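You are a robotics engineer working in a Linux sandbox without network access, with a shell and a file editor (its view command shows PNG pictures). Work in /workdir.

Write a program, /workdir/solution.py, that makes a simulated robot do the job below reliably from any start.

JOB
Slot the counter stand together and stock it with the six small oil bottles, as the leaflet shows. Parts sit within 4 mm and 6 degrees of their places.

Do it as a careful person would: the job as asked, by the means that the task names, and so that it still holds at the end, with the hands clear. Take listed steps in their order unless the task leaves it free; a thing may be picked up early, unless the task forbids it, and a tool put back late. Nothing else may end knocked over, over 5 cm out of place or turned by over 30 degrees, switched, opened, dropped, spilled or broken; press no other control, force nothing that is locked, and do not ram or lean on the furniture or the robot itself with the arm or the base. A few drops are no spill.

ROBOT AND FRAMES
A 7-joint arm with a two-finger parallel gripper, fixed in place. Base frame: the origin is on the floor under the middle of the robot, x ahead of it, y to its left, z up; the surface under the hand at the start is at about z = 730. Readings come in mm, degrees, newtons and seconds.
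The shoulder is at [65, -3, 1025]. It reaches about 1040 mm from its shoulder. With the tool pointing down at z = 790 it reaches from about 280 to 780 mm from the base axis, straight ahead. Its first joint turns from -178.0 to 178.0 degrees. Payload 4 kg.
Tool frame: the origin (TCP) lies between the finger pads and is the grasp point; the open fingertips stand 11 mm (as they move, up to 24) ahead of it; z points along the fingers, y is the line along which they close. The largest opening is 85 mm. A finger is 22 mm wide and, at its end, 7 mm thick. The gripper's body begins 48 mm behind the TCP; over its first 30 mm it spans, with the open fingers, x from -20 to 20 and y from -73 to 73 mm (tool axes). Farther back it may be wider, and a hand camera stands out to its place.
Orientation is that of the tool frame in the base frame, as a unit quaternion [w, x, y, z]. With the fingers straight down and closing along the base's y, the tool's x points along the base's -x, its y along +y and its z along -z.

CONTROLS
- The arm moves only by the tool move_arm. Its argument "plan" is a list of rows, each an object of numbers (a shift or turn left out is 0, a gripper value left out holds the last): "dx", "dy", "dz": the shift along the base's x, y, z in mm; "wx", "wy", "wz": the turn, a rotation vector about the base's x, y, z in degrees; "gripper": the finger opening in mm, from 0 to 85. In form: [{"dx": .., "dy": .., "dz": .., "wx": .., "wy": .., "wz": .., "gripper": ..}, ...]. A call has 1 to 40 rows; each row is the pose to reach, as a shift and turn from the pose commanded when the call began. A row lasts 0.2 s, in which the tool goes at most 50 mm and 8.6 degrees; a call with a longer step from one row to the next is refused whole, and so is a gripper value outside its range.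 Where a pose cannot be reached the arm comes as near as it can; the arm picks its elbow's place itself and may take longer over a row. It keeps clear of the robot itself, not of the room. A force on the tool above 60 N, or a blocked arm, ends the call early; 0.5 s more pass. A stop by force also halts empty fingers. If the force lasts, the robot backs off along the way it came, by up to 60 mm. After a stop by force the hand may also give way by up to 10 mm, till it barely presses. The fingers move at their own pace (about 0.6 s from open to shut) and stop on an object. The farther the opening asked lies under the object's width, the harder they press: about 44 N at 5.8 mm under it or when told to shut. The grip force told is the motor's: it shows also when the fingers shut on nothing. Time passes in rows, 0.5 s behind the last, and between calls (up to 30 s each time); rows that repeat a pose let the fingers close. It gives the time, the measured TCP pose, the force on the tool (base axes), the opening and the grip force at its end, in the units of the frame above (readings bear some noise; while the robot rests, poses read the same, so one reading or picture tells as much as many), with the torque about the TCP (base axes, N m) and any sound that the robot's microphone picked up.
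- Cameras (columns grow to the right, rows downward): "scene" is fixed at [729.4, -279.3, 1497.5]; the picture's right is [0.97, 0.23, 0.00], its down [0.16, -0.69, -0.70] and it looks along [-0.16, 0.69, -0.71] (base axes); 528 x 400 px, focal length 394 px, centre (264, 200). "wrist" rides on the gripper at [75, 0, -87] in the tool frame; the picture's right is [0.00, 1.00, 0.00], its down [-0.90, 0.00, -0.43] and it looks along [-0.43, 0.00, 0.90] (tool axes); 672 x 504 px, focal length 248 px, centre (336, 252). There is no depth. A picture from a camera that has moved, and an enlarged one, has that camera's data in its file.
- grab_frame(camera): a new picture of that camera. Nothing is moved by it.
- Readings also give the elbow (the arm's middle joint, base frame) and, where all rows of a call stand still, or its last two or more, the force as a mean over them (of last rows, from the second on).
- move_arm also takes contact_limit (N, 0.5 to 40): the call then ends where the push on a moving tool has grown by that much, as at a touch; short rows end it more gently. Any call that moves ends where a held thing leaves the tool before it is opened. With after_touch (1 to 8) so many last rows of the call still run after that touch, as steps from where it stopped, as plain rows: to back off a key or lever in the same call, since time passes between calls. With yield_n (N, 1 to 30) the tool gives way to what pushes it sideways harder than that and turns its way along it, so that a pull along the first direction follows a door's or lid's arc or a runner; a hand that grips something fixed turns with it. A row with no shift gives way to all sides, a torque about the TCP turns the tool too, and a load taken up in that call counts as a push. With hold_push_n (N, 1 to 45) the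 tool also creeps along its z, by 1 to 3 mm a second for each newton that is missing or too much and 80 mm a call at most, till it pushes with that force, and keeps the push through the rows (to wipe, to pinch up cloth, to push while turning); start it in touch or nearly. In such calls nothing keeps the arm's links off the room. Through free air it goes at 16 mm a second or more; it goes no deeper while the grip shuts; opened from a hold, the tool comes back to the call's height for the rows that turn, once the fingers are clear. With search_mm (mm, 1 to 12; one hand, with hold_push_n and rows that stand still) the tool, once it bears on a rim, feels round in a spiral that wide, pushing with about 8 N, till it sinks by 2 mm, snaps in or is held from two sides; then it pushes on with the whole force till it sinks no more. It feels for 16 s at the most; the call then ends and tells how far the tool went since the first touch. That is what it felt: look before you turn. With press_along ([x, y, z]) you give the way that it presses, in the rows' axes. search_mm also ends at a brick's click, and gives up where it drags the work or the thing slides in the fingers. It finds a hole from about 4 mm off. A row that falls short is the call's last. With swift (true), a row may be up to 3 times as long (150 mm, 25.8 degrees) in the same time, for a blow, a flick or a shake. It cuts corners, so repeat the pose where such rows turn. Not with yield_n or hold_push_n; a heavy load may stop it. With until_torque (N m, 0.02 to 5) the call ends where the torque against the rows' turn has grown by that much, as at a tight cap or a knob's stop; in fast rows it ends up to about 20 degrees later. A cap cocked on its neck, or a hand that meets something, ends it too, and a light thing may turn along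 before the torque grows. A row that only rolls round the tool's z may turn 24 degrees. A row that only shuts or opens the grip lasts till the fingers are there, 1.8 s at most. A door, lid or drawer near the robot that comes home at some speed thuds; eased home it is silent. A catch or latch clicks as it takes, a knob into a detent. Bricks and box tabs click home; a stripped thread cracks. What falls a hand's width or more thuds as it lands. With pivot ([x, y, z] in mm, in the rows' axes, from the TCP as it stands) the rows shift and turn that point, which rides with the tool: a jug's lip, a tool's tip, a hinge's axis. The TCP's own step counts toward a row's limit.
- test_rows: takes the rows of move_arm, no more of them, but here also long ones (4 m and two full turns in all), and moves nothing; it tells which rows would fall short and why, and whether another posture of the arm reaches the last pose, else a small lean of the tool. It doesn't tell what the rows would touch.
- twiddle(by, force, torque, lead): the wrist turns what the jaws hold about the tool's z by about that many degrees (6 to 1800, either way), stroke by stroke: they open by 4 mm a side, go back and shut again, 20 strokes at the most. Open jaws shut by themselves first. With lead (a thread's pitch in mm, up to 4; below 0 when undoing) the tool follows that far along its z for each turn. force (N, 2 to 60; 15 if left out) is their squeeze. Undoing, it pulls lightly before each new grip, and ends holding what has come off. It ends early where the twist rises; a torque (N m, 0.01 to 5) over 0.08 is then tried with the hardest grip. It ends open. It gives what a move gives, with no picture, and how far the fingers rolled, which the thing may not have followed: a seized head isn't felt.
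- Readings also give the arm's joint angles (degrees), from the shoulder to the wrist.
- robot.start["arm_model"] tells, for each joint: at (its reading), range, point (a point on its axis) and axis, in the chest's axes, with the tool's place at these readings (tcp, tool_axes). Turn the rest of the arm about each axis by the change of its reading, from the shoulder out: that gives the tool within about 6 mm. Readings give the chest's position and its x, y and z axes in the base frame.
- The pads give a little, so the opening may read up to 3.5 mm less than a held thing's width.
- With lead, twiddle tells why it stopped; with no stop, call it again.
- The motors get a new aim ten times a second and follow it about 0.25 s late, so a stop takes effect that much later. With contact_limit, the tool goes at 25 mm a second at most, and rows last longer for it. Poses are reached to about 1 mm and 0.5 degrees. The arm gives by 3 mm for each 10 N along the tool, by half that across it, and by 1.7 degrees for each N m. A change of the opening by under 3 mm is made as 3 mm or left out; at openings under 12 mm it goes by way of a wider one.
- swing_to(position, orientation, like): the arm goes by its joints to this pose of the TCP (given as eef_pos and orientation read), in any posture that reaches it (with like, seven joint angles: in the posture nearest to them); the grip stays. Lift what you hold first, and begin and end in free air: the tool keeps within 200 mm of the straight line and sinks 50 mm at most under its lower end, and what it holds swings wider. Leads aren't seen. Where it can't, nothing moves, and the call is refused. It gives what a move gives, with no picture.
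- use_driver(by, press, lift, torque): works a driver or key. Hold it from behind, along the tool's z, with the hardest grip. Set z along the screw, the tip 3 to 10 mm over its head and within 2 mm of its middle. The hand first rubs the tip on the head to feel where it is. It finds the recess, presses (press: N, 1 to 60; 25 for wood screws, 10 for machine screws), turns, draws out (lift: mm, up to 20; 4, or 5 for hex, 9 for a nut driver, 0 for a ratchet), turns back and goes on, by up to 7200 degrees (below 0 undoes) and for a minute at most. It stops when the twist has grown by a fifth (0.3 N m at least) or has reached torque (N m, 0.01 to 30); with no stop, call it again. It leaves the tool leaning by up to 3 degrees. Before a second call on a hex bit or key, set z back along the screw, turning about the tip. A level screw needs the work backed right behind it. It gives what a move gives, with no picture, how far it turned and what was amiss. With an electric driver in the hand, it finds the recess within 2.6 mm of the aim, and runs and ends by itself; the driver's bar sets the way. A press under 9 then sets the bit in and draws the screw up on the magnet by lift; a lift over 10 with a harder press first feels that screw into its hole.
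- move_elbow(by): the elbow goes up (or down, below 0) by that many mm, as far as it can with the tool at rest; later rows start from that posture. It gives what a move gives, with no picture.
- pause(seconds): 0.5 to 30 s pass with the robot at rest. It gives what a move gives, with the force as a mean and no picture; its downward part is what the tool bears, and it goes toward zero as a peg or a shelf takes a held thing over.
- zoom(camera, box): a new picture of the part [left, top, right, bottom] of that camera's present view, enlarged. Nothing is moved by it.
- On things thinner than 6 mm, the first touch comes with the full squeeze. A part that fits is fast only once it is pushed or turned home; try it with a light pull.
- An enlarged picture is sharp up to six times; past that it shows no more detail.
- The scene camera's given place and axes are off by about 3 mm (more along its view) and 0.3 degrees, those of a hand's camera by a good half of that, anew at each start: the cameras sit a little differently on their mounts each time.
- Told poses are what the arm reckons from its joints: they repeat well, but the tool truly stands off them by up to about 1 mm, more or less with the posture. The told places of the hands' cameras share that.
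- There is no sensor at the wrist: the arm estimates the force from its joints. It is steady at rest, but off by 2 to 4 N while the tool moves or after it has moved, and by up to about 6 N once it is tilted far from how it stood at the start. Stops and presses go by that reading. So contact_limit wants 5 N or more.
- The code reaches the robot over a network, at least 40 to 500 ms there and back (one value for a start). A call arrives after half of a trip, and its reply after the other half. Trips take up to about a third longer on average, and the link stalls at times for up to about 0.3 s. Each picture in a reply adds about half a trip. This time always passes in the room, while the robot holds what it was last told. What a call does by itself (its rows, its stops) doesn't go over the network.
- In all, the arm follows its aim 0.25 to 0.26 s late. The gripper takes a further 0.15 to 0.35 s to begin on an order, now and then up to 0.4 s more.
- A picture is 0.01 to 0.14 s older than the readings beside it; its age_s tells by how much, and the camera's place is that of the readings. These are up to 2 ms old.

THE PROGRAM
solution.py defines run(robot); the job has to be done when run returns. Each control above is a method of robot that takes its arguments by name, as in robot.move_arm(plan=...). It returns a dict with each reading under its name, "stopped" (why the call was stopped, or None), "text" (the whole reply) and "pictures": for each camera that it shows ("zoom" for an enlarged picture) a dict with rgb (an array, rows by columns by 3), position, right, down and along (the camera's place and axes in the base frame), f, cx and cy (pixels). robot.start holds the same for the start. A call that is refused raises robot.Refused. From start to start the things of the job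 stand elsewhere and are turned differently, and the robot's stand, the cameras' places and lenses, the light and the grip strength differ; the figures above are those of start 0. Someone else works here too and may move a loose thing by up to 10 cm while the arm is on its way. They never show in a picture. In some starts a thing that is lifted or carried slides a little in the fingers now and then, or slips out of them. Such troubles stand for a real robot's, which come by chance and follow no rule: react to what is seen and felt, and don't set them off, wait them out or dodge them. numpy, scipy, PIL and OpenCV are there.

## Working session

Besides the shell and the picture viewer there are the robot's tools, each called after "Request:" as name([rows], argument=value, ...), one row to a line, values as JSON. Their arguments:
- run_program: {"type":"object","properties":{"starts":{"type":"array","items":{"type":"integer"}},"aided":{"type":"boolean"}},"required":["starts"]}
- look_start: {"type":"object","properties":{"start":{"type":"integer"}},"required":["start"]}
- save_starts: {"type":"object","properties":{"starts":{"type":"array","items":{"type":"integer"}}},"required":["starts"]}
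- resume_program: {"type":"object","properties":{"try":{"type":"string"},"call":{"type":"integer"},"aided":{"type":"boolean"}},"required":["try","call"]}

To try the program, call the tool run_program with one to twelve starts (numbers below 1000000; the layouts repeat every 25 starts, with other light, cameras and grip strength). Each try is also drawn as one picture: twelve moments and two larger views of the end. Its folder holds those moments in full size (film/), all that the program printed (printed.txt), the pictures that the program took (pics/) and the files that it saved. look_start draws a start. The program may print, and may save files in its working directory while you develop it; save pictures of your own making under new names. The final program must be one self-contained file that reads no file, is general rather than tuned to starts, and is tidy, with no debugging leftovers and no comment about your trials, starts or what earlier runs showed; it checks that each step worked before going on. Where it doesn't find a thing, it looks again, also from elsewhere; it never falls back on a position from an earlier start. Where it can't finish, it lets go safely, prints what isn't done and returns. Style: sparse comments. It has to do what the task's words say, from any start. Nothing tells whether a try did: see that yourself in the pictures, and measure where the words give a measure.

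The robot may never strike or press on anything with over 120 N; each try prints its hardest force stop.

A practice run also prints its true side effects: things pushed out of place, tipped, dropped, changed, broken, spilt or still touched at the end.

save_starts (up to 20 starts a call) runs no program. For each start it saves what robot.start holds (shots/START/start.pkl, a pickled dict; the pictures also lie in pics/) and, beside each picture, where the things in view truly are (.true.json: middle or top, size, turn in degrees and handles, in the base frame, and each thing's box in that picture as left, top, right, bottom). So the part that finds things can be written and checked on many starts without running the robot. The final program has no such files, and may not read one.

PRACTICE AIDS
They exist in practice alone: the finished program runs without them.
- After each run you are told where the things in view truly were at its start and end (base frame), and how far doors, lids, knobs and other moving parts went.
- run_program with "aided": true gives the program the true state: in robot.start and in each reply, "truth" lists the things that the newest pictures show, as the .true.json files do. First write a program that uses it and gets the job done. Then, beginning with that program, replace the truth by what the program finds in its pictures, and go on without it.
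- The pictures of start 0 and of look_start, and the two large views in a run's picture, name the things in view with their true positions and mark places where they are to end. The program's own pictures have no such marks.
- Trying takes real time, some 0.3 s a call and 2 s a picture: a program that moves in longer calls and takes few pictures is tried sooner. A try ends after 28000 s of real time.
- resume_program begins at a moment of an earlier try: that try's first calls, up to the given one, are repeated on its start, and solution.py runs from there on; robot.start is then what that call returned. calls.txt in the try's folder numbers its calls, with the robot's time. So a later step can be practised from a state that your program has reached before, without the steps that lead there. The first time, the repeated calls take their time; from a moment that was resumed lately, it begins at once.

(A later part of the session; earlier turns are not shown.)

```bash
cd /workdir && ls dev && wc -l dev/*.py && cat dev/a_geom.py dev/b_shapes.py
```

```text
a_geom.py
b_shapes.py
base.py
build.py
c_vision.py
d_arm.py
e_job.py
exp.py
hd.py
lg.sh
lib.py
mont.py
t_cal.py
t_cal2.py
t_col.py
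t_det.py
t_fit.py
util.py
vw.py
x_motion0.py
z_dbg.py
   64 dev/a_geom.py
  238 dev/b_shapes.py
   60 dev/base.py
   10 dev/build.py
  280 dev/c_vision.py
  139 dev/d_arm.py
  598 dev/e_job.py
   16 dev/exp.py
    9 dev/hd.py
   26 dev/lib.py
   11 dev/mont.py
   26 dev/t_cal.py
   20 dev/t_cal2.py
   42 dev/t_col.py
   10 dev/t_det.py
   23 dev/t_fit.py
   21 dev/util.py
   12 dev/vw.py
   38 dev/x_motion0.py
   69 dev/z_dbg.py
 1712 total
"""Slot the counter stand together and stock it, as its leaflet shows.

Parts are found by colour, placed by fitting their outlines to wrist pictures,
measured again in the fingers, and set in with a guarded descent.
Poses are 4x4 matrices in mm. A part's frame has its origin at the middle of
its underside, x along its length and y across the faces that are gripped.
"""
import functools
import itertools

import cv2
import numpy as np
from scipy import ndimage
from scipy.optimize import least_squares
from scipy.spatial.transform import Rotation

inv = np.linalg.inv
norm = np.linalg.norm


def frame(x=0., y=0., z=0., yaw=0., pitch=0.):
    T = np.eye(4)
    T[:3, :3] = Rotation.from_euler('ZY', [yaw, pitch], degrees=True).as_matrix()
    T[:3, 3] = x, y, z
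    return T


def twist(v):
    """Pose from a shift in mm and a rotation vector in degrees."""
    T = np.eye(4)
    T[:3, :3] = cv2.Rodrigues(np.radians(np.array(v[3:], float)))[0]
    T[:3, 3] = v[:3]
    return T


def untwist(T):
    return np.r_[T[:3, 3], Rotation.from_matrix(T[:3, :3]).as_rotvec(degrees=True)]


def apply(T, points):
    return np.asarray(points, float) @ T[:3, :3].T + T[:3, 3]


def shifted(T, x=0., y=0., z=0.):
    T = T.copy()
    T[:3, 3] += x, y, z
    return T


def yaw_of(T):
    return np.degrees(np.arctan2(T[1, 0], T[0, 0]))


def wrap(angle):
    return (angle + 180.) % 360. - 180.


FINGERS_DOWN = np.diag([1., -1., -1., 1.])


def tool_at(x, y, z, side, lean=0.):
    """Fingers down with the camera toward the bearing `side`; with lean they point that way too."""
    return frame(x, y, z, side, -lean) @ FINGERS_DOWN


# ---------------------------------------------------------------- shapes

def edge(a, b, n1, n2, step=3.):
    """Samples along an edge: point, direction and the normals of the two faces."""
    a, b = np.array(a, float), np.array(b, float)
    length = norm(b - a)
    if length < 3.5:
        return []
    n = max(1, int((length - 2) / step))
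    return [(a + (b - a) * (1 + (length - 2) * (i + .5) / n) / length, (b - a) / length, n1, n2)
            for i in range(n)]


def prism(profile, axis, low, high):
    """Edges of a counter-clockwise outline drawn out along the axis (1: y, 2: z)."""
    def lift(p, c):
        return np.insert(np.array(p, float), axis, c)
    pts = np.array(profile, float)
    runs = np.roll(pts, -1, 0) - pts
    normals = runs[:, ::-1] * (1, -1) / norm(runs, axis=1)[:, None]
    out = []
    for i, p in enumerate(pts):
        side = lift(normals[i], 0)
        for c, way in ((low, -1), (high, 1)):
            out += edge(lift(p, c), lift(p + runs[i], c), side, lift((0, 0), way))
        out += edge(lift(p, low), lift(p, high), lift(normals[i - 1], 0), side, (high - low) / 7)
    return out


def circle(x, radius, z, n, outward=1, up=1):
    out = []
    for a in np.arange(n) * 2 * np.pi / n:
        r = np.array([np.cos(a), np.sin(a), 0.])
        out.append((r * radius + (x, 0, z), np.array([-r[1], r[0], 0.]), r * outward, np.array([0., 0., up])))
    return out


def rectangle(x0, x1, y0, y1):
    return [(x0, y0), (x1, y0), (x1, y1), (x0, y1)]


def corners(box):
    return np.array(list(itertools.product(*np.reshape(box, (3, 2)))), float)


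def grid(xs, ys, zs):
    return list(itertools.product(xs, ys, zs))


def ring(radius, z, n):
    return [sample[0] for sample in circle(0, radius, z, n)]


def wire(boxes, step=9.):
    """Points along the edges of boxes."""
    out = []
    for box in boxes:
        for a, b in itertools.combinations(corners(box), 2):
            if np.count_nonzero(a != b) == 1:
                out.append(np.linspace(a, b, int(norm(b - a) / step) + 2))
    return np.vstack(out)


COLOURS = ('brown', 'red', 'blue', 'green', 'yellow', 'black', 'white')


class Shape:
    """Edges to fit, boxes (x0, x1, y0, y1, z0, z1) that fill the body, and points on and off its colour."""

    def __init__(self, name, colour, edges, boxes, inside=(), outside=()):
        self.name, self.colour = name, COLOURS.index(colour)
        self.points, self.tangents, self.n1, self.n2 = (np.array(c, float) for c in zip(*edges))
        self.colours = np.full(len(self.points), self.colour)
        self.boxes = np.array(boxes, float)
        self.wire, self.core = wire(self.boxes), wire(self.boxes + (1.5, -1.5) * 3)
        self.inside, self.outside = np.array(inside, float), np.array(outside, float)
        self.low, self.high = self.boxes[:, 0::2].min(0), self.boxes[:, 1::2].max(0)
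        self.middle = (self.low + self.high) / 2
        self.rounds = []

    def held(self, thickness, opening, approach):
        """Note the width in the fingers, the opening to come with, and the height to look from."""
        self.thickness, self.opening, self.approach = thickness, opening, approach
        return self

    @staticmethod
    def joined(members):
        """One shape from (shape, pose) pairs that lie square to each other."""
        edges, boxes = [], []
        for shape, T in members:
            edges += zip(apply(T, shape.points), *(v @ T[:3, :3].T for v in (shape.tangents, shape.n1, shape.n2)))
            for box in shape.boxes:
                c = apply(T, corners(box))
                boxes.append(np.c_[c.min(0), c.max(0)].ravel())
        whole = Shape('stand', 'brown', edges, boxes)
        whole.colours = np.concatenate([shape.colours for shape, _ in members])
        return whole


SPAN, BOARD_END = 95., 113.
FOOT_HEIGHT, TAB, CAP = 20., 12., 11.8
POCKETS = (-57., 0., 57.)


def make_foot():
    edges = prism(rectangle(-125, 125, -95, 95), 2, 0, FOOT_HEIGHT)
    edges = [e for e in edges if e[0][2] > 1]
    for x in (-SPAN, SPAN):
        slot = rectangle(x - 5.1, x + 5.1, -45.6, 45.6)[::-1]
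        edges += [e for e in prism(slot, 2, 0, FOOT_HEIGHT) if e[0][2] > FOOT_HEIGHT - 1]
    return Shape('foot', 'brown', edges, [(-125, 125, -95, 95, 0, FOOT_HEIGHT)],
                 grid((0, -60, 60, -118, 118), (0, -88, 88), (20,)),
                 grid((-135, 135), (-80, 0, 80), (20,)) + grid((-110, -40, 40, 110), (-105, 105), (20,)))


def make_panel():
    def fork(x, top):
        return [(x + 11, top - 1.5), (x + 9.5, top), (x + 5.1, top), (x + 3.6, top - 1.5), (x + 3.6, top - 14),
                (x - 3.6, top - 14), (x - 3.6, top - 1.5), (x - 5.1, top), (x - 9.5, top), (x - 11, top - 1.5)]
    outline = ([(-89, TAB), (-45, TAB), (-45, 1.5), (-43.5, 0), (43.5, 0), (45, 1.5), (45, TAB), (89, TAB)]
               + fork(78, 207) + [(67, 74), (44.1, 74), (42.6, 72.5), (42.6, 47), (35.4, 47), (35.4, 72.5),
                                  (33.9, 74), (11, 74)] + fork(0, 112) + [(-11, 32), (-67, 32)] + fork(-78, 70))
    blocks = [(-45, 45, 0, TAB), (-89, 89, TAB, 32), (-89, -67, 32, 70), (-11, 11, 32, 112),
              (11, 67, 32, 74), (67, 89, 32, 207)]
    return Shape('side panel', 'red', prism(outline, 1, -4.5, 4.5),
                 [(x0, x1, -4.5, 4.5, z0, z1) for x0, x1, z0, z1 in blocks],
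                 grid((25,), (0,), (65,)) + grid((-82, -40, 0, 40, 82), (0,), (22,)) + grid((-78,), (0,), (52,))
                 + grid((0,), (0,), (60, 92)) + grid((55,), (0,), (65,)) + grid((78,), (0,), (70, 110, 150, 188)),
                 grid((-100,), (0,), (20, 65)) + grid((102,), (0,), (150, 205)) + grid((-78,), (-14, 14), (72,))
                 + grid((0,), (-14, 14), (114,)) + grid((78,), (-16, 16), (209,)))


def make_board(name, colour, height, notch):
    outline = [(-BOARD_END, 0)]
    for x in (-SPAN, SPAN):
        outline += [(x - 6.6, 0), (x - 5.1, 1.5), (x - 5.1, notch), (x + 5.1, notch), (x + 5.1, 1.5), (x + 6.6, 0)]
    outline += [(BOARD_END, 0), (BOARD_END, height - 3), (BOARD_END - 3, height),
                (3 - BOARD_END, height), (-BOARD_END, height - 3)]
    shape = Shape(name, colour, prism(outline, 1, -3, 3), [(-BOARD_END, BOARD_END, -3, 3, 0, height)],
                  grid((0, -36, 36, -72, 72, -108, 108), (0,), (height - 3, height - 12)),
                  grid((-122, 122), (0,), (height, height - 10)) + grid((-90, 0, 90), (-14, 14), (height + 4,)))
    return shape.held(6, 22, height + 10)


def make_shelf():
    edges = prism(rectangle(-105, 105, -27, 27), 2, 6, 12)
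    for x in POCKETS:
        edges += circle(x, 20.5, 12, 36, outward=-1)
    return Shape('shelf', 'white', edges, [(-105, 105, -27, 27, 6, 12), (-90, 90, -27, 27, 0, 6)],
                 grid((28, -28, -99, 99), (0, -21, 21), (12,)),
                 grid((-113, 113), (-15, 15), (12,)) + grid((-90, -30, 30, 90), (-35, 35), (12,)))


def make_bottle(name, colour):
    edges = circle(0, CAP, 115.7, 48) + circle(0, 19.2, 38, 48, up=0) + circle(0, 19.2, 74, 48, up=0)
    boxes = [(-a, a, -b, b, 0, 90) for a, b in ((18, 6), (13.4, 13.4), (6, 18))]
    boxes += [(-a, a, -b, b, 90, 115.5) for a, b in ((11, 4), (8.2, 8.2), (4, 11))]
    shape = Shape(name, colour, edges, boxes, [(0, 0, 114), (0, 0, 106), (0, 0, 56)] + ring(8, 116, 6),
                  ring(27, 116, 10))
    shape.rounds = [(CAP, 102, 115), (19.2, 39, 73)]
    return shape.held(2 * CAP, 42, 35)


FOOT, PANEL, SHELF = make_foot(), make_panel().held(9, 30, 70), make_shelf().held(54, 70, 50)
BRACE = make_board('cross brace', 'blue', 36, 18)
GREEN_RAIL = make_board('green rail', 'green', 28, 12)
YELLOW_RAIL = make_board('yellow rail', 'yellow', 28, 12)
SIGN = make_board('sign board', 'black', 55, 12)
BOARDS = (BRACE, SIGN, GREEN_RAIL, YELLOW_RAIL)
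GREEN_BOTTLE = make_bottle('green bottle', 'green')
YELLOW_BOTTLE = make_bottle('yellow bottle', 'yellow')
RACK = Shape('rack', 'white', prism(rectangle(-50, 50, -60, 60), 2, 0, 12),
             [(-50, 50, -60, 60, 0, 12), (-41, -29, -60, 60, 12, 24), (29, 41, -60, 60, 12, 24)])



def fingertip(width):
    """How far the fingertips stand ahead of the TCP."""
    return np.sqrt(57. ** 2 - (width / 2 - 6) ** 2) - 32.8


class Body:
    """The hand at one opening, as boxes in the tool frame: all of it, or what its camera can see."""
    colour = None

    def __init__(self, width, whole):
        tip, h = fingertip(width), width / 2
        finger = [(11, h, h + 7.5, tip - 38, tip), (11, h + 7, h + 14, tip - 40, tip - 6),
                  (20, max(h - 16, min(h, 6)), h + 15, -70, tip - 37), (14, h + 14, h + 24, tip - 58, tip - 39),
                  (14, h + 20, h + 32, tip - 62, tip - 45), (12, 20, h / 2 + 48, -70, tip - 55),
                  (12, 20, max(64, h + 31), -95, tip - 68)]
        boxes = [(-x, x, *sorted((side * y0, side * y1)), z0, z1) for x, y0, y1, z0, z1 in finger for side in (1, -1)]
        boxes.append((-20, 20, -20, 20, -78, -48))
        if whole:
            boxes += [(-a, a, -b, b, -300, -78) for a, b in ((45, 20), (35, 35), (20, 45))]
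            boxes += [(-68, -38, -19, 19, -112, -72), (56, 97, -19, 19, -122, -76), (40, 86, -47, 47, -205, -138)]
        else:
            boxes.append((-68, 38, -38, 38, -112, -74))
        self.boxes = np.array(boxes, float)
        self.wire = wire(self.boxes)


@functools.lru_cache(None)
def body(width, whole=True):
    return Body(width, whole)


class Thing:
    def __init__(self, shape, pose):
        self.shape, self.pose = shape, pose

    def points(self):
        return apply(self.pose, self.shape.wire)

    def middle(self):
        return apply(self.pose, self.shape.middle)

    def overlaps(self, other):
        return box_distance(apply(inv(other.pose) @ self.pose, self.shape.core), other.shape.boxes) < -.5


def box_distance(points, boxes):
    beyond = np.maximum(boxes[:, 0::2] - points[:, None], points[:, None] - boxes[:, 1::2])
    return (norm(np.maximum(beyond, 0), axis=2) + np.minimum(beyond.max(2), 0)).min()


def gap(a, a_pose, b, b_pose, enough=30.):
    """The least distance between two bodies, up to `enough`."""
    least, T = enough, inv(b_pose) @ a_pose
    for one, other, pose in ((a, b, T), (b, a, inv(T))):
        p = apply(pose, one.wire)
        low, high = other.boxes[:, 0::2].min(0), other.boxes[:, 1::2].max(0)
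        p = p[np.all((p > low - least) & (p < high + least), axis=1)]
        if len(p):
            least = min(least, box_distance(p, other.boxes))
    return least
```

```bash
cd /workdir && cat dev/c_vision.py dev/d_arm.py
```

```text
# ---------------------------------------------------------------- pictures

def tints(rgb):
    """Log ratios of red to green and green to blue, and log brightness."""
    v = np.log(rgb + 8.)
    return np.stack([v[..., 0] - v[..., 1], v[..., 1] - v[..., 2], v.mean(-1)], -1)


def table_tint(rgb):
    t = tints(np.asarray(rgb, np.float32)[::4, ::4]).reshape(-1, 3)
    wood = (t[:, 0] > -.05) & (t[:, 0] < .3) & (t[:, 1] > .13) & (t[:, 1] < .6) & (t[:, 2] > 4.3)
    return np.median(t[wood] if wood.sum() > 200 else t, axis=0)


def likeness(rgb, colour, wood):
    """How well pixels match a colour (0 to 1), judged against the table's wood."""
    def ramp(v, zero, one):
        return np.clip((v - zero) / (one - zero), 0, 1)
    rg, gb, light = np.moveaxis(tints(rgb) - wood.astype(np.float32), -1, 0)
    name = COLOURS[colour]
    if name == 'red':
        return ramp(rg, .18, .32) * ramp(gb, .12, .0)
    if name == 'blue':
        return ramp(gb, -.24, -.34) * ramp(rg, -.04, -.12)
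    if name == 'green':
        return ramp(rg, -.1, -.2) * ramp(gb, -.2, -.08)
    if name == 'yellow':
        return ramp(gb, .1, .28) * ramp(rg, -.08, 0) * ramp(rg, .35, .25)
    if name == 'white':
        return ramp(gb, -.08, -.14) * ramp(light, -.6, -.3) * ramp(rg, .03, -.03) * ramp(rg, -.24, -.16)
    if name == 'black':
        return ramp(light, -.35, -.6) * ramp(rg, .05, -.01) * ramp(rg, -.24, -.16) * ramp(gb, .02, -.08)
    return ramp(light, -.1, -.3) * ramp(gb, .06, -.01) * ramp(rg, -.09, -.03) * ramp(rg, .3, .2)


class View:
    """One picture with the pose of its camera (x right, y down, z along)."""

    def __init__(self, picture, wood):
        u, _, vt = np.linalg.svd(np.array([picture[k] for k in ('right', 'down', 'along')], float).T)
        self.told = np.eye(4)
        self.told[:3, :3], self.told[:3, 3] = u @ vt, picture['position']
        self.pose = self.told
        self.f, self.centre = picture['f'], np.array([picture['cx'], picture['cy']]) - .5
        self.rgb = np.asarray(picture['rgb'], np.float32)
        self.wood = wood
        self.hand = []

    def project(self, points, pose=None):
        pose = self.pose if pose is None else pose
        q = (np.asarray(points, float) - pose[:3, 3]) @ pose[:3, :3]
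        return q[..., :2] / np.maximum(q[..., 2:], 1.) * self.f + self.centre

    def shows(self, pixels, margin=0):
        h, w = self.rgb.shape[:2]
        return np.all((pixels >= margin) & (pixels <= (w - 1 - margin, h - 1 - margin)), axis=-1)

    def free_sight(self, things, colour):
        """How far each pixel sees past known things; not at all where one of this colour shows."""
        patches = []
        for thing in things:
            for box in thing.shape.boxes:
                points = apply(thing.pose, corners(box))
                near = norm(points - self.pose[:3, 3], axis=1).min() * (thing.shape.colour != colour)
                patches.append((near, self.project(points).clip(-9999, 9999).round().astype(np.int32)))
        depth = np.full(self.rgb.shape[:2], 9999, np.float32)
        for near, outline in sorted(patches, key=lambda patch: -patch[0]):
            cv2.fillConvexPoly(depth, cv2.convexHull(outline), float(near))
        return cv2.erode(depth, np.ones((3, 3), np.uint8))


def hidden(points, eye, pose, boxes, grow):
    """Which points the boxes of a body at `pose` hide from the eye."""
    T = inv(pose)
    p = apply(T, points)[:, None]
    d = apply(T, eye) - p
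    d[np.abs(d) < 1e-9] = 1e-9
    a, b = (boxes[:, 0::2] - grow - p) / d, (boxes[:, 1::2] + grow - p) / d
    enter, leave = np.minimum(a, b).max(2), np.maximum(a, b).min(2)
    return ((enter < leave) & (leave > 0) & (enter < 1)).any(1)


def limbs(shape, eye):
    """The edges along which the round stretches of a shape meet the eye."""
    out = []
    for radius, low, high in shape.rounds:
        if norm(eye[:2]) > 1.3 * radius:
            for way in (1, -1):
                a = np.arctan2(eye[1], eye[0]) + way * np.arccos(radius / norm(eye[:2]))
                n = np.array([np.cos(a), np.sin(a), 0.])
                ahead = .3 * way * np.array([n[1], -n[0], 0.])
                out += edge(n * radius + (0, 0, low), n * radius + (0, 0, high), n + ahead, n - ahead, 2.)
    return out


class Edges:
    """The edges of a shape that a view should show, with the peaks of contrast found across each."""

    def __init__(self, view, shape, pose, reach, others=()):
        self.view = view
        eye = apply(inv(pose), view.pose[:3, 3])
        points, tangents, n1, n2, colours = shape.points, shape.tangents, shape.n1, shape.n2, shape.colours
        extra = limbs(shape, eye)
        if extra:
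            points, tangents, n1, n2 = (np.vstack([a, b]) for a, b in zip((points, tangents, n1, n2), zip(*extra)))
            colours = np.full(len(points), shape.colour)
        distance = norm(eye - points, axis=1)
        f1, f2 = ((n * (eye - points)).sum(1) / distance for n in (n1, n2))
        world = apply(pose, points)
        pixels = view.project(world)
        keep = (np.maximum(f1, f2) > .03) & view.shows(pixels, 4)
        keep[keep] = ~hidden(points[keep], eye, np.eye(4), shape.boxes, -1.3)
        for thing in [*view.hand, *others]:
            keep[keep] = ~hidden(world[keep], view.pose[:3, 3], thing.pose, thing.shape.boxes, .3)
        self.points, self.pixels, self.scale = points[keep], pixels[keep], view.f / distance[keep]
        self.count = len(self.points)
        if not self.count:
            return
        along = view.project(apply(pose, self.points + tangents[keep] * .1)) - self.pixels
        along /= norm(along, axis=1)[:, None] + 1e-9
        self.normals = along[:, ::-1] * (1, -1)
        front = np.where((f1 > f2)[:, None], n2, n1) + .01 * (n1 + n2)
        outward = view.project(apply(pose, self.points + front[keep] * .1)) - self.pixels
        self.normals *= np.where((outward * self.normals).sum(1) < 0, -1, 1)[:, None]
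        self.outline = np.minimum(f1, f2)[keep] < 0
        half = int(min(200, reach * self.scale.max() + 8))
        lines = self.pixels[:, None] + np.arange(-half, half + 1)[:, None] * self.normals[:, None]
        rgb = 0
        for t in (-2, -1, 0, 1, 2):
            at = (lines + t * along[:, None]).astype(np.float32)
            rgb += cv2.remap(view.rgb, at[..., 0], at[..., 1], cv2.INTER_LINEAR, borderMode=cv2.BORDER_REPLICATE) / 5
        slope = norm(ndimage.gaussian_filter1d(rgb, 1.1, axis=1, order=1), axis=2) * view.shows(lines)
        own = np.zeros_like(slope)
        for colour in np.unique(colours[keep]):
            rows = colours[keep] == colour
            own[rows] = likeness(rgb[rows], colour, view.wood)
        within, beyond = np.maximum(np.roll(own, 2, axis=1), np.roll(own, 4, axis=1)), np.roll(own, -3, axis=1)
        within = np.where(self.outline[:, None], within * (1 - .4 * beyond), np.maximum(within, beyond))
        before, after = np.roll(slope, 1, axis=1), np.roll(slope, -1, axis=1)
        merit = slope ** 2 / (slope ** 2 + (1 + .025 * rgb.mean(2)) ** 2) * (.25 + .75 * within)
        merit *= (slope > before) & (slope >= after)
        merit[:, [0, 1, 2, 3, -3, -2, -1]] = 0
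        place = np.arange(-half, half + 1) + .5 * (before - after) / np.minimum(before - 2 * slope + after, -1e-6)
        best = np.argsort(-merit, axis=1)[:, :8]
        self.peaks, self.merit = (np.take_along_axis(a, best, 1) for a in (place.clip(-half, half), merit))

    def offsets(self, pose, camera=None):
        """How far each sample moves across its edge, in pixels."""
        return ((self.view.project(apply(pose, self.points), camera) - self.pixels) * self.normals).sum(1)

    def match(self, pose, gate):
        """The likeliest contrast peak within `gate` mm of each sample: its offset and merit."""
        away = self.peaks - self.offsets(pose)[:, None]
        fitting = self.merit * np.clip(1 - (away / np.maximum(gate * self.scale, 1.8)[:, None]) ** 2, 0, 1)
        best = np.arange(self.count), fitting.argmax(1)
        return self.peaks[best], self.merit[best] * (fitting[best] > 0)


def settle(J, peaks, merit, widths, x, prior):
    """Draw each row of x toward where samples that move by J @ x lie on contrast peaks; gives them best first."""
    rows = np.arange(len(J))
    for width in widths:
        away = peaks - (x @ J.T)[..., None]
        fitting = merit / (1 + (away / width[:, None]) ** 2) ** 2
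        k = fitting.argmax(2)
        weight = np.take_along_axis(fitting, k[..., None], 2)[..., 0]
        score = weight.mean(1) - .01 * ((x + prior) ** 2).sum(1)
        weight = weight / width ** 2
        normal = np.einsum('mr,ri,rj->mij', weight, J, J, optimize=True) + 3 * np.eye(len(prior))
        x = np.linalg.solve(normal, ((weight * peaks[rows, k]) @ J - 3 * prior)[..., None])[..., 0]
        order = np.argsort(-score)[:max(20, len(x) * 2 // 3)]
        x, score = x[order], score[order]
    return x, score


def fit(views, shape, pose, spread, others=(), pivot=None, rivals=3):
    """Shift and turn a shape, by up to `spread` in its own axes, till its edges lie on those in the views.

    Gives the pose and the share of the outline that the pictures bear out.
    """
    spread = np.array(spread, float)
    free = np.flatnonzero(spread)
    centre = frame(*(shape.middle if pivot is None else pivot))
    travel = spread * np.r_[1, 1, 1, [np.radians(norm(shape.high - shape.low) / 2)] * 3]

    def moved(x):
        v = np.zeros(6)
        v[free] = x * spread[free]
        return pose @ centre @ twist(v) @ inv(centre)

    def measure(x, reach):
        sets = [e for e in (Edges(view, shape, moved(x), reach, others) for view in views) if e.count]
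        if sum(e.count for e in sets) < 20:
            return None
        steps = [moved(x + .01 * d) for d in np.eye(len(free))]
        J = np.vstack([np.stack([e.offsets(T) for T in steps], 1) / .01 for e in sets])
        return J, *(np.concatenate([getattr(e, name) for e in sets]) for name in ('peaks', 'merit', 'scale', 'outline'))

    def refine(x):
        for widths in ((1., .7, .5), (.4, .3, .3, .3)):
            found = measure(x, 2.5)
            if not found:
                return -1., x, 0.
            J, peaks, merit, scale, outline = found
            (step,), (score,) = settle(J, peaks, merit, [np.hypot(.7, w * scale) for w in widths], 0 * x[None], x)
            x = x + step
        close = np.abs(peaks - (J @ step)[:, None]) < np.hypot(.9, .45 * scale)[:, None]
        return score, x, float((close & (merit > .35)).any(1)[outline].sum() / max(outline.sum(), 20))

    zero = np.zeros(len(free))
    found = measure(zero, norm(travel))
    if not found:
        return pose, 0.
    J, peaks, merit, scale, _ = (a[::1 + len(a) // 300] for a in found)
    starts = np.vstack([zero, np.random.default_rng(0).uniform(-1, 1, (80 * rivals, len(free)))])
    widths = [np.hypot(1., w * scale) for w in np.geomspace(max(1., travel.max() / 4), .5, 8)]
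    distinct = []
    for x in settle(J, peaks, merit, widths, starts, zero)[0]:
        if len(distinct) < rivals and all(np.abs((x - other) * travel[free]).max() > 1 for other in distinct):
            distinct.append(x)
    _, x, support = max(map(refine, distinct), key=lambda result: result[0])
    return moved(x), support


class Search:
    """Finds a shape by its colour in a set of views, given the things that are known."""

    def __init__(self, views, shape, others):
        self.views, self.shape, self.others = views, shape, others
        self.like = [np.pad(cv2.GaussianBlur(likeness(v.rgb, shape.colour, v.wood), (0, 0), .8), 1) for v in views]
        self.free = [np.pad(v.free_sight([*v.hand, *others], shape.colour), 1) for v in views]

    def seen(self, points):
        """For each point, the sum of its likeness over the views that show it, and their number."""
        total, looks = np.zeros(points.shape[:-1]), np.zeros(points.shape[:-1])
        for view, like, free in zip(self.views, self.like, self.free):
            k = (view.project(points) + 1.5).astype(int)
            k = k[..., 1].clip(0, like.shape[0] - 1), k[..., 0].clip(0, like.shape[1] - 1)
            shown = norm(points - view.pose[:3, 3], axis=-1) < free[k]
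            total += like[k] * shown
            looks += shown
        return total, looks

    def score(self, inside, outside):
        (on, on_looks), (off, off_looks) = self.seen(inside), self.seen(outside)
        return (on / (on_looks + .15)).mean(-1) - (off.sum(-1) + .3) / (off_looks.sum(-1) + 1)

    def guesses(self, rest, around, radius, count):
        """Poses, best first, at which the colours suit the shape if it lies as `rest` does."""
        shape = self.shape
        inside, outside = apply(rest, shape.inside), apply(rest, shape.outside)
        anchor = inside[0] * (1, 1, 0)
        steps = np.arange(-radius, radius + 1, 6. if shape is FOOT else 3.)
        spots = np.array(np.meshgrid(around[0] + steps, around[1] + steps, [0.])).reshape(3, -1).T
        total, looks = self.seen(spots + (0, 0, inside[0, 2]))
        spots = spots[total > .45 * np.maximum(looks, 1)]
        upright = rest[2, 2] > .9
        turn = 1 if shape.rounds and upright else 180 if upright and shape is not PANEL else 360
        scored = []
        for yaw in np.arange(0, turn, 3.):
            R = frame(yaw=yaw)
            total, looks = self.seen(spots[:, None] + apply(R, inside[[len(inside) // 2, -1]] - anchor))
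            at = spots[total.sum(1) >= .3 * looks.sum(1)]
            score = self.score(*(at[:, None] + apply(R, points - anchor) for points in (inside, outside)))
            scored.append(np.c_[score, at - apply(R, anchor), np.full(len(at), yaw)])
        scored = np.vstack(scored)
        scored = scored[scored[:, 0] > .15]
        out = []
        while len(scored) and len(out) < count:
            _, x, y, _, yaw = scored[scored[:, 0].argmax()]
            out.append(frame(x, y, 0, yaw) @ rest)
            apart = np.abs((scored[:, 4] - yaw + turn / 2) % turn - turn / 2)
            scored = scored[(norm(scored[:, 1:3] - (x, y), axis=1) > 18) | (apart > 12)]
        return out

    def weigh(self, guess, spread):
        """The fitted pose near a guess, with a merit of up to 2 for its colours and edges."""
        pose, support = fit(self.views, self.shape, guess, spread, self.others, rivals=2)
        return support + self.score(apply(pose, self.shape.inside), apply(pose, self.shape.outside)), pose


# ---------------------------------------------------------------- arm

SHOULDER = np.array([60., 0., 1025.])
UPPER_ARM, FOREARM, HAND, STRETCH = 421., 314., 309.5, 724.
MOUNT = frame(75, 0, -87, pitch=-25.5) @ frame(yaw=90)
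TABLE, RACKED, OVERHEAD = 730., 742., 965.
GIVE = .65


class Trouble(Exception):
    pass


class Slipped(Trouble):
    pass


def bearing(T):
    return np.degrees(np.arctan2(T[1, 3] - SHOULDER[1], T[0, 3] - SHOULDER[0]))


def station(radius, angle, z, turn=0., lean=0.):
    """A tool pose by its distance and bearing from the shoulder."""
    x, y, _ = SHOULDER + apply(frame(yaw=angle), (radius, 0, 0))
    return tool_at(x, y, z, angle + turn, lean)


def heading(tool):
    return np.degrees(np.arctan2(tool[0, 1], -tool[1, 1]))


def slack(tool):
    """About how many mm the arm has to spare at a tool pose; below 0 where it cannot take it."""
    wrist = apply(tool, (0, 0, -HAND)) - SHOULDER
    d, out = norm(wrist), wrist[:2] / norm(wrist[:2])
    inner = np.arccos(np.clip((FOREARM ** 2 + d * d - UPPER_ARM ** 2) / (2 * FOREARM * d), -1, 1))
    rise = np.arcsin(wrist[2] / d) - inner
    bend = np.degrees(np.arccos(np.clip(np.r_[out * np.cos(rise), np.sin(rise)] @ tool[:3, 2], -1, 1)))
    turn = wrap(heading(tool) - np.degrees(np.arctan2(out[1], out[0])))
    return min(STRETCH - d, d - 275, 4 * (113 - bend), 4 * (152 - abs(turn)))


def within_reach(tool):
    """The pose, drawn toward the robot as far as the arm's length asks."""
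    wrist = apply(tool, (0, 0, -HAND)) - SHOULDER
    over = 1 - np.sqrt(max((STRETCH + 2) ** 2 - wrist[2] ** 2, 0)) / norm(wrist[:2])
    return shifted(tool, *(-max(over, 0) * wrist[:2]))


def roll(tool):
    return wrap(heading(tool) - bearing(tool))


def path(start, goal, step, turn=7.):
    """Poses from one tool pose to another, turning the way that the last joint has room for."""
    swing = roll(goal) - roll(start) + wrap(bearing(goal) - bearing(start))
    tilt = untwist(inv(start) @ frame(yaw=-swing) @ goal)[3:]
    shift = goal[:3, 3] - start[:3, 3]
    n = int(max(norm(shift) / step, (abs(swing) + norm(tilt)) / turn)) + 1
    poses = []
    for t in np.linspace(0, 1, n + 1)[1:]:
        T = frame(yaw=t * swing) @ start @ twist(np.r_[0, 0, 0, t * tilt])
        T[:3, 3] = start[:3, 3] + t * shift
        poses.append(T)
    return poses


class Arm:
    """Moves the tool. Its pose is kept in step with the told pose of the wrist camera."""

    def __init__(self, robot):
        self.robot, self.offset = robot, np.zeros(3)
        self.note(robot.start)
        self.aim = self.pose

    def note(self, reply):
        w, x, y, z = reply['orientation']
        self.pose = frame(*(reply['eef_pos'] + self.offset))
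        self.pose[:3, :3] = Rotation.from_quat([x, y, z, w]).as_matrix()
        self.width, self.joints = reply['gripper_width'], reply['joint angles']
        self.force, self.resting = np.array(reply['force']), False
        self.reply = reply  #dbg
        return reply.get('stopped')

    def rest(self):
        if not self.resting:
            self.note(self.robot.pause(seconds=.5))
            self.resting = True

    def adopt(self, pose):
        change = pose[:3, 3] - self.pose[:3, 3]
        self.offset, self.aim, self.pose = self.offset + change, shifted(self.aim, *change), pose

    def follow(self, poses, **options):
        """Run through the poses; tells why the arm stopped early, if it did."""
        while poses:
            rows = [np.r_[T[:3, 3] - self.aim[:3, 3], untwist(T @ inv(self.aim))[3:]] for T in poses[:40]]
            rows = list(itertools.takewhile(lambda row: norm(row[3:]) < 150, rows))
            plan = [dict(zip(('dx', 'dy', 'dz', 'wx', 'wy', 'wz'), map(float, row))) for row in rows]
            stopped = self.note(self.robot.move_arm(plan=plan, **options))
            self.aim, poses = poses[len(rows) - 1], poses[len(rows):]
            miss = untwist(inv(self.aim) @ self.pose)
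            log('      miss', self.pose[:3, 3] - self.aim[:3, 3], untwist(self.pose @ inv(self.aim))[3:], 'F', self.force, self.reply['torque'], 'j', self.joints, stopped or '')  #dbg
            if not stopped and not options and (norm(miss[:3]) > 5 or norm(miss[3:]) > 2.5):
                stopped = 'it fell short'
            if stopped:
                self.aim = self.pose
                if 'left the tool' in stopped:
                    raise Slipped('a part slipped out of the fingers')
                return stopped
            if not options:
                self.aim = self.aim @ twist(.15 * miss)

    def run(self, poses):
        stopped = self.follow([within_reach(T) for T in poses])
        if stopped:
            raise Trouble(f'the arm was stopped: {stopped}')

    def go(self, goal, step=30.):
        self.run(path(self.aim, goal, step))

    def feel(self, goal, step, limit=8.):
        """Move till the goal or a touch; tells whether there was a touch."""
        return bool(self.follow(path(self.aim, goal, step, step), contact_limit=limit))

    def swing(self, goal, like=None):
        """Go by the joints, into the posture with the elbow up unless another is given."""
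        x, y, z, w = Rotation.from_matrix(goal[:3, :3]).as_quat()
        like = like or [bearing(goal), 20, 0, 80, 0, 70, roll(goal)]
        self.note(self.robot.swing_to(position=(goal[:3, 3] - self.offset).tolist(),
                                      orientation=[float(v) for v in (w, x, y, z)], like=[float(v) for v in like]))
        self.aim = self.pose
        log('swing', self.joints, untwist(inv(goal) @ self.pose))  #dbg

    def fingers(self, opening):
        stopped = self.note(self.robot.move_arm(plan=[{'gripper': float(opening)}]))
        log('      fingers', opening, self.width, stopped or '')  #dbg
```

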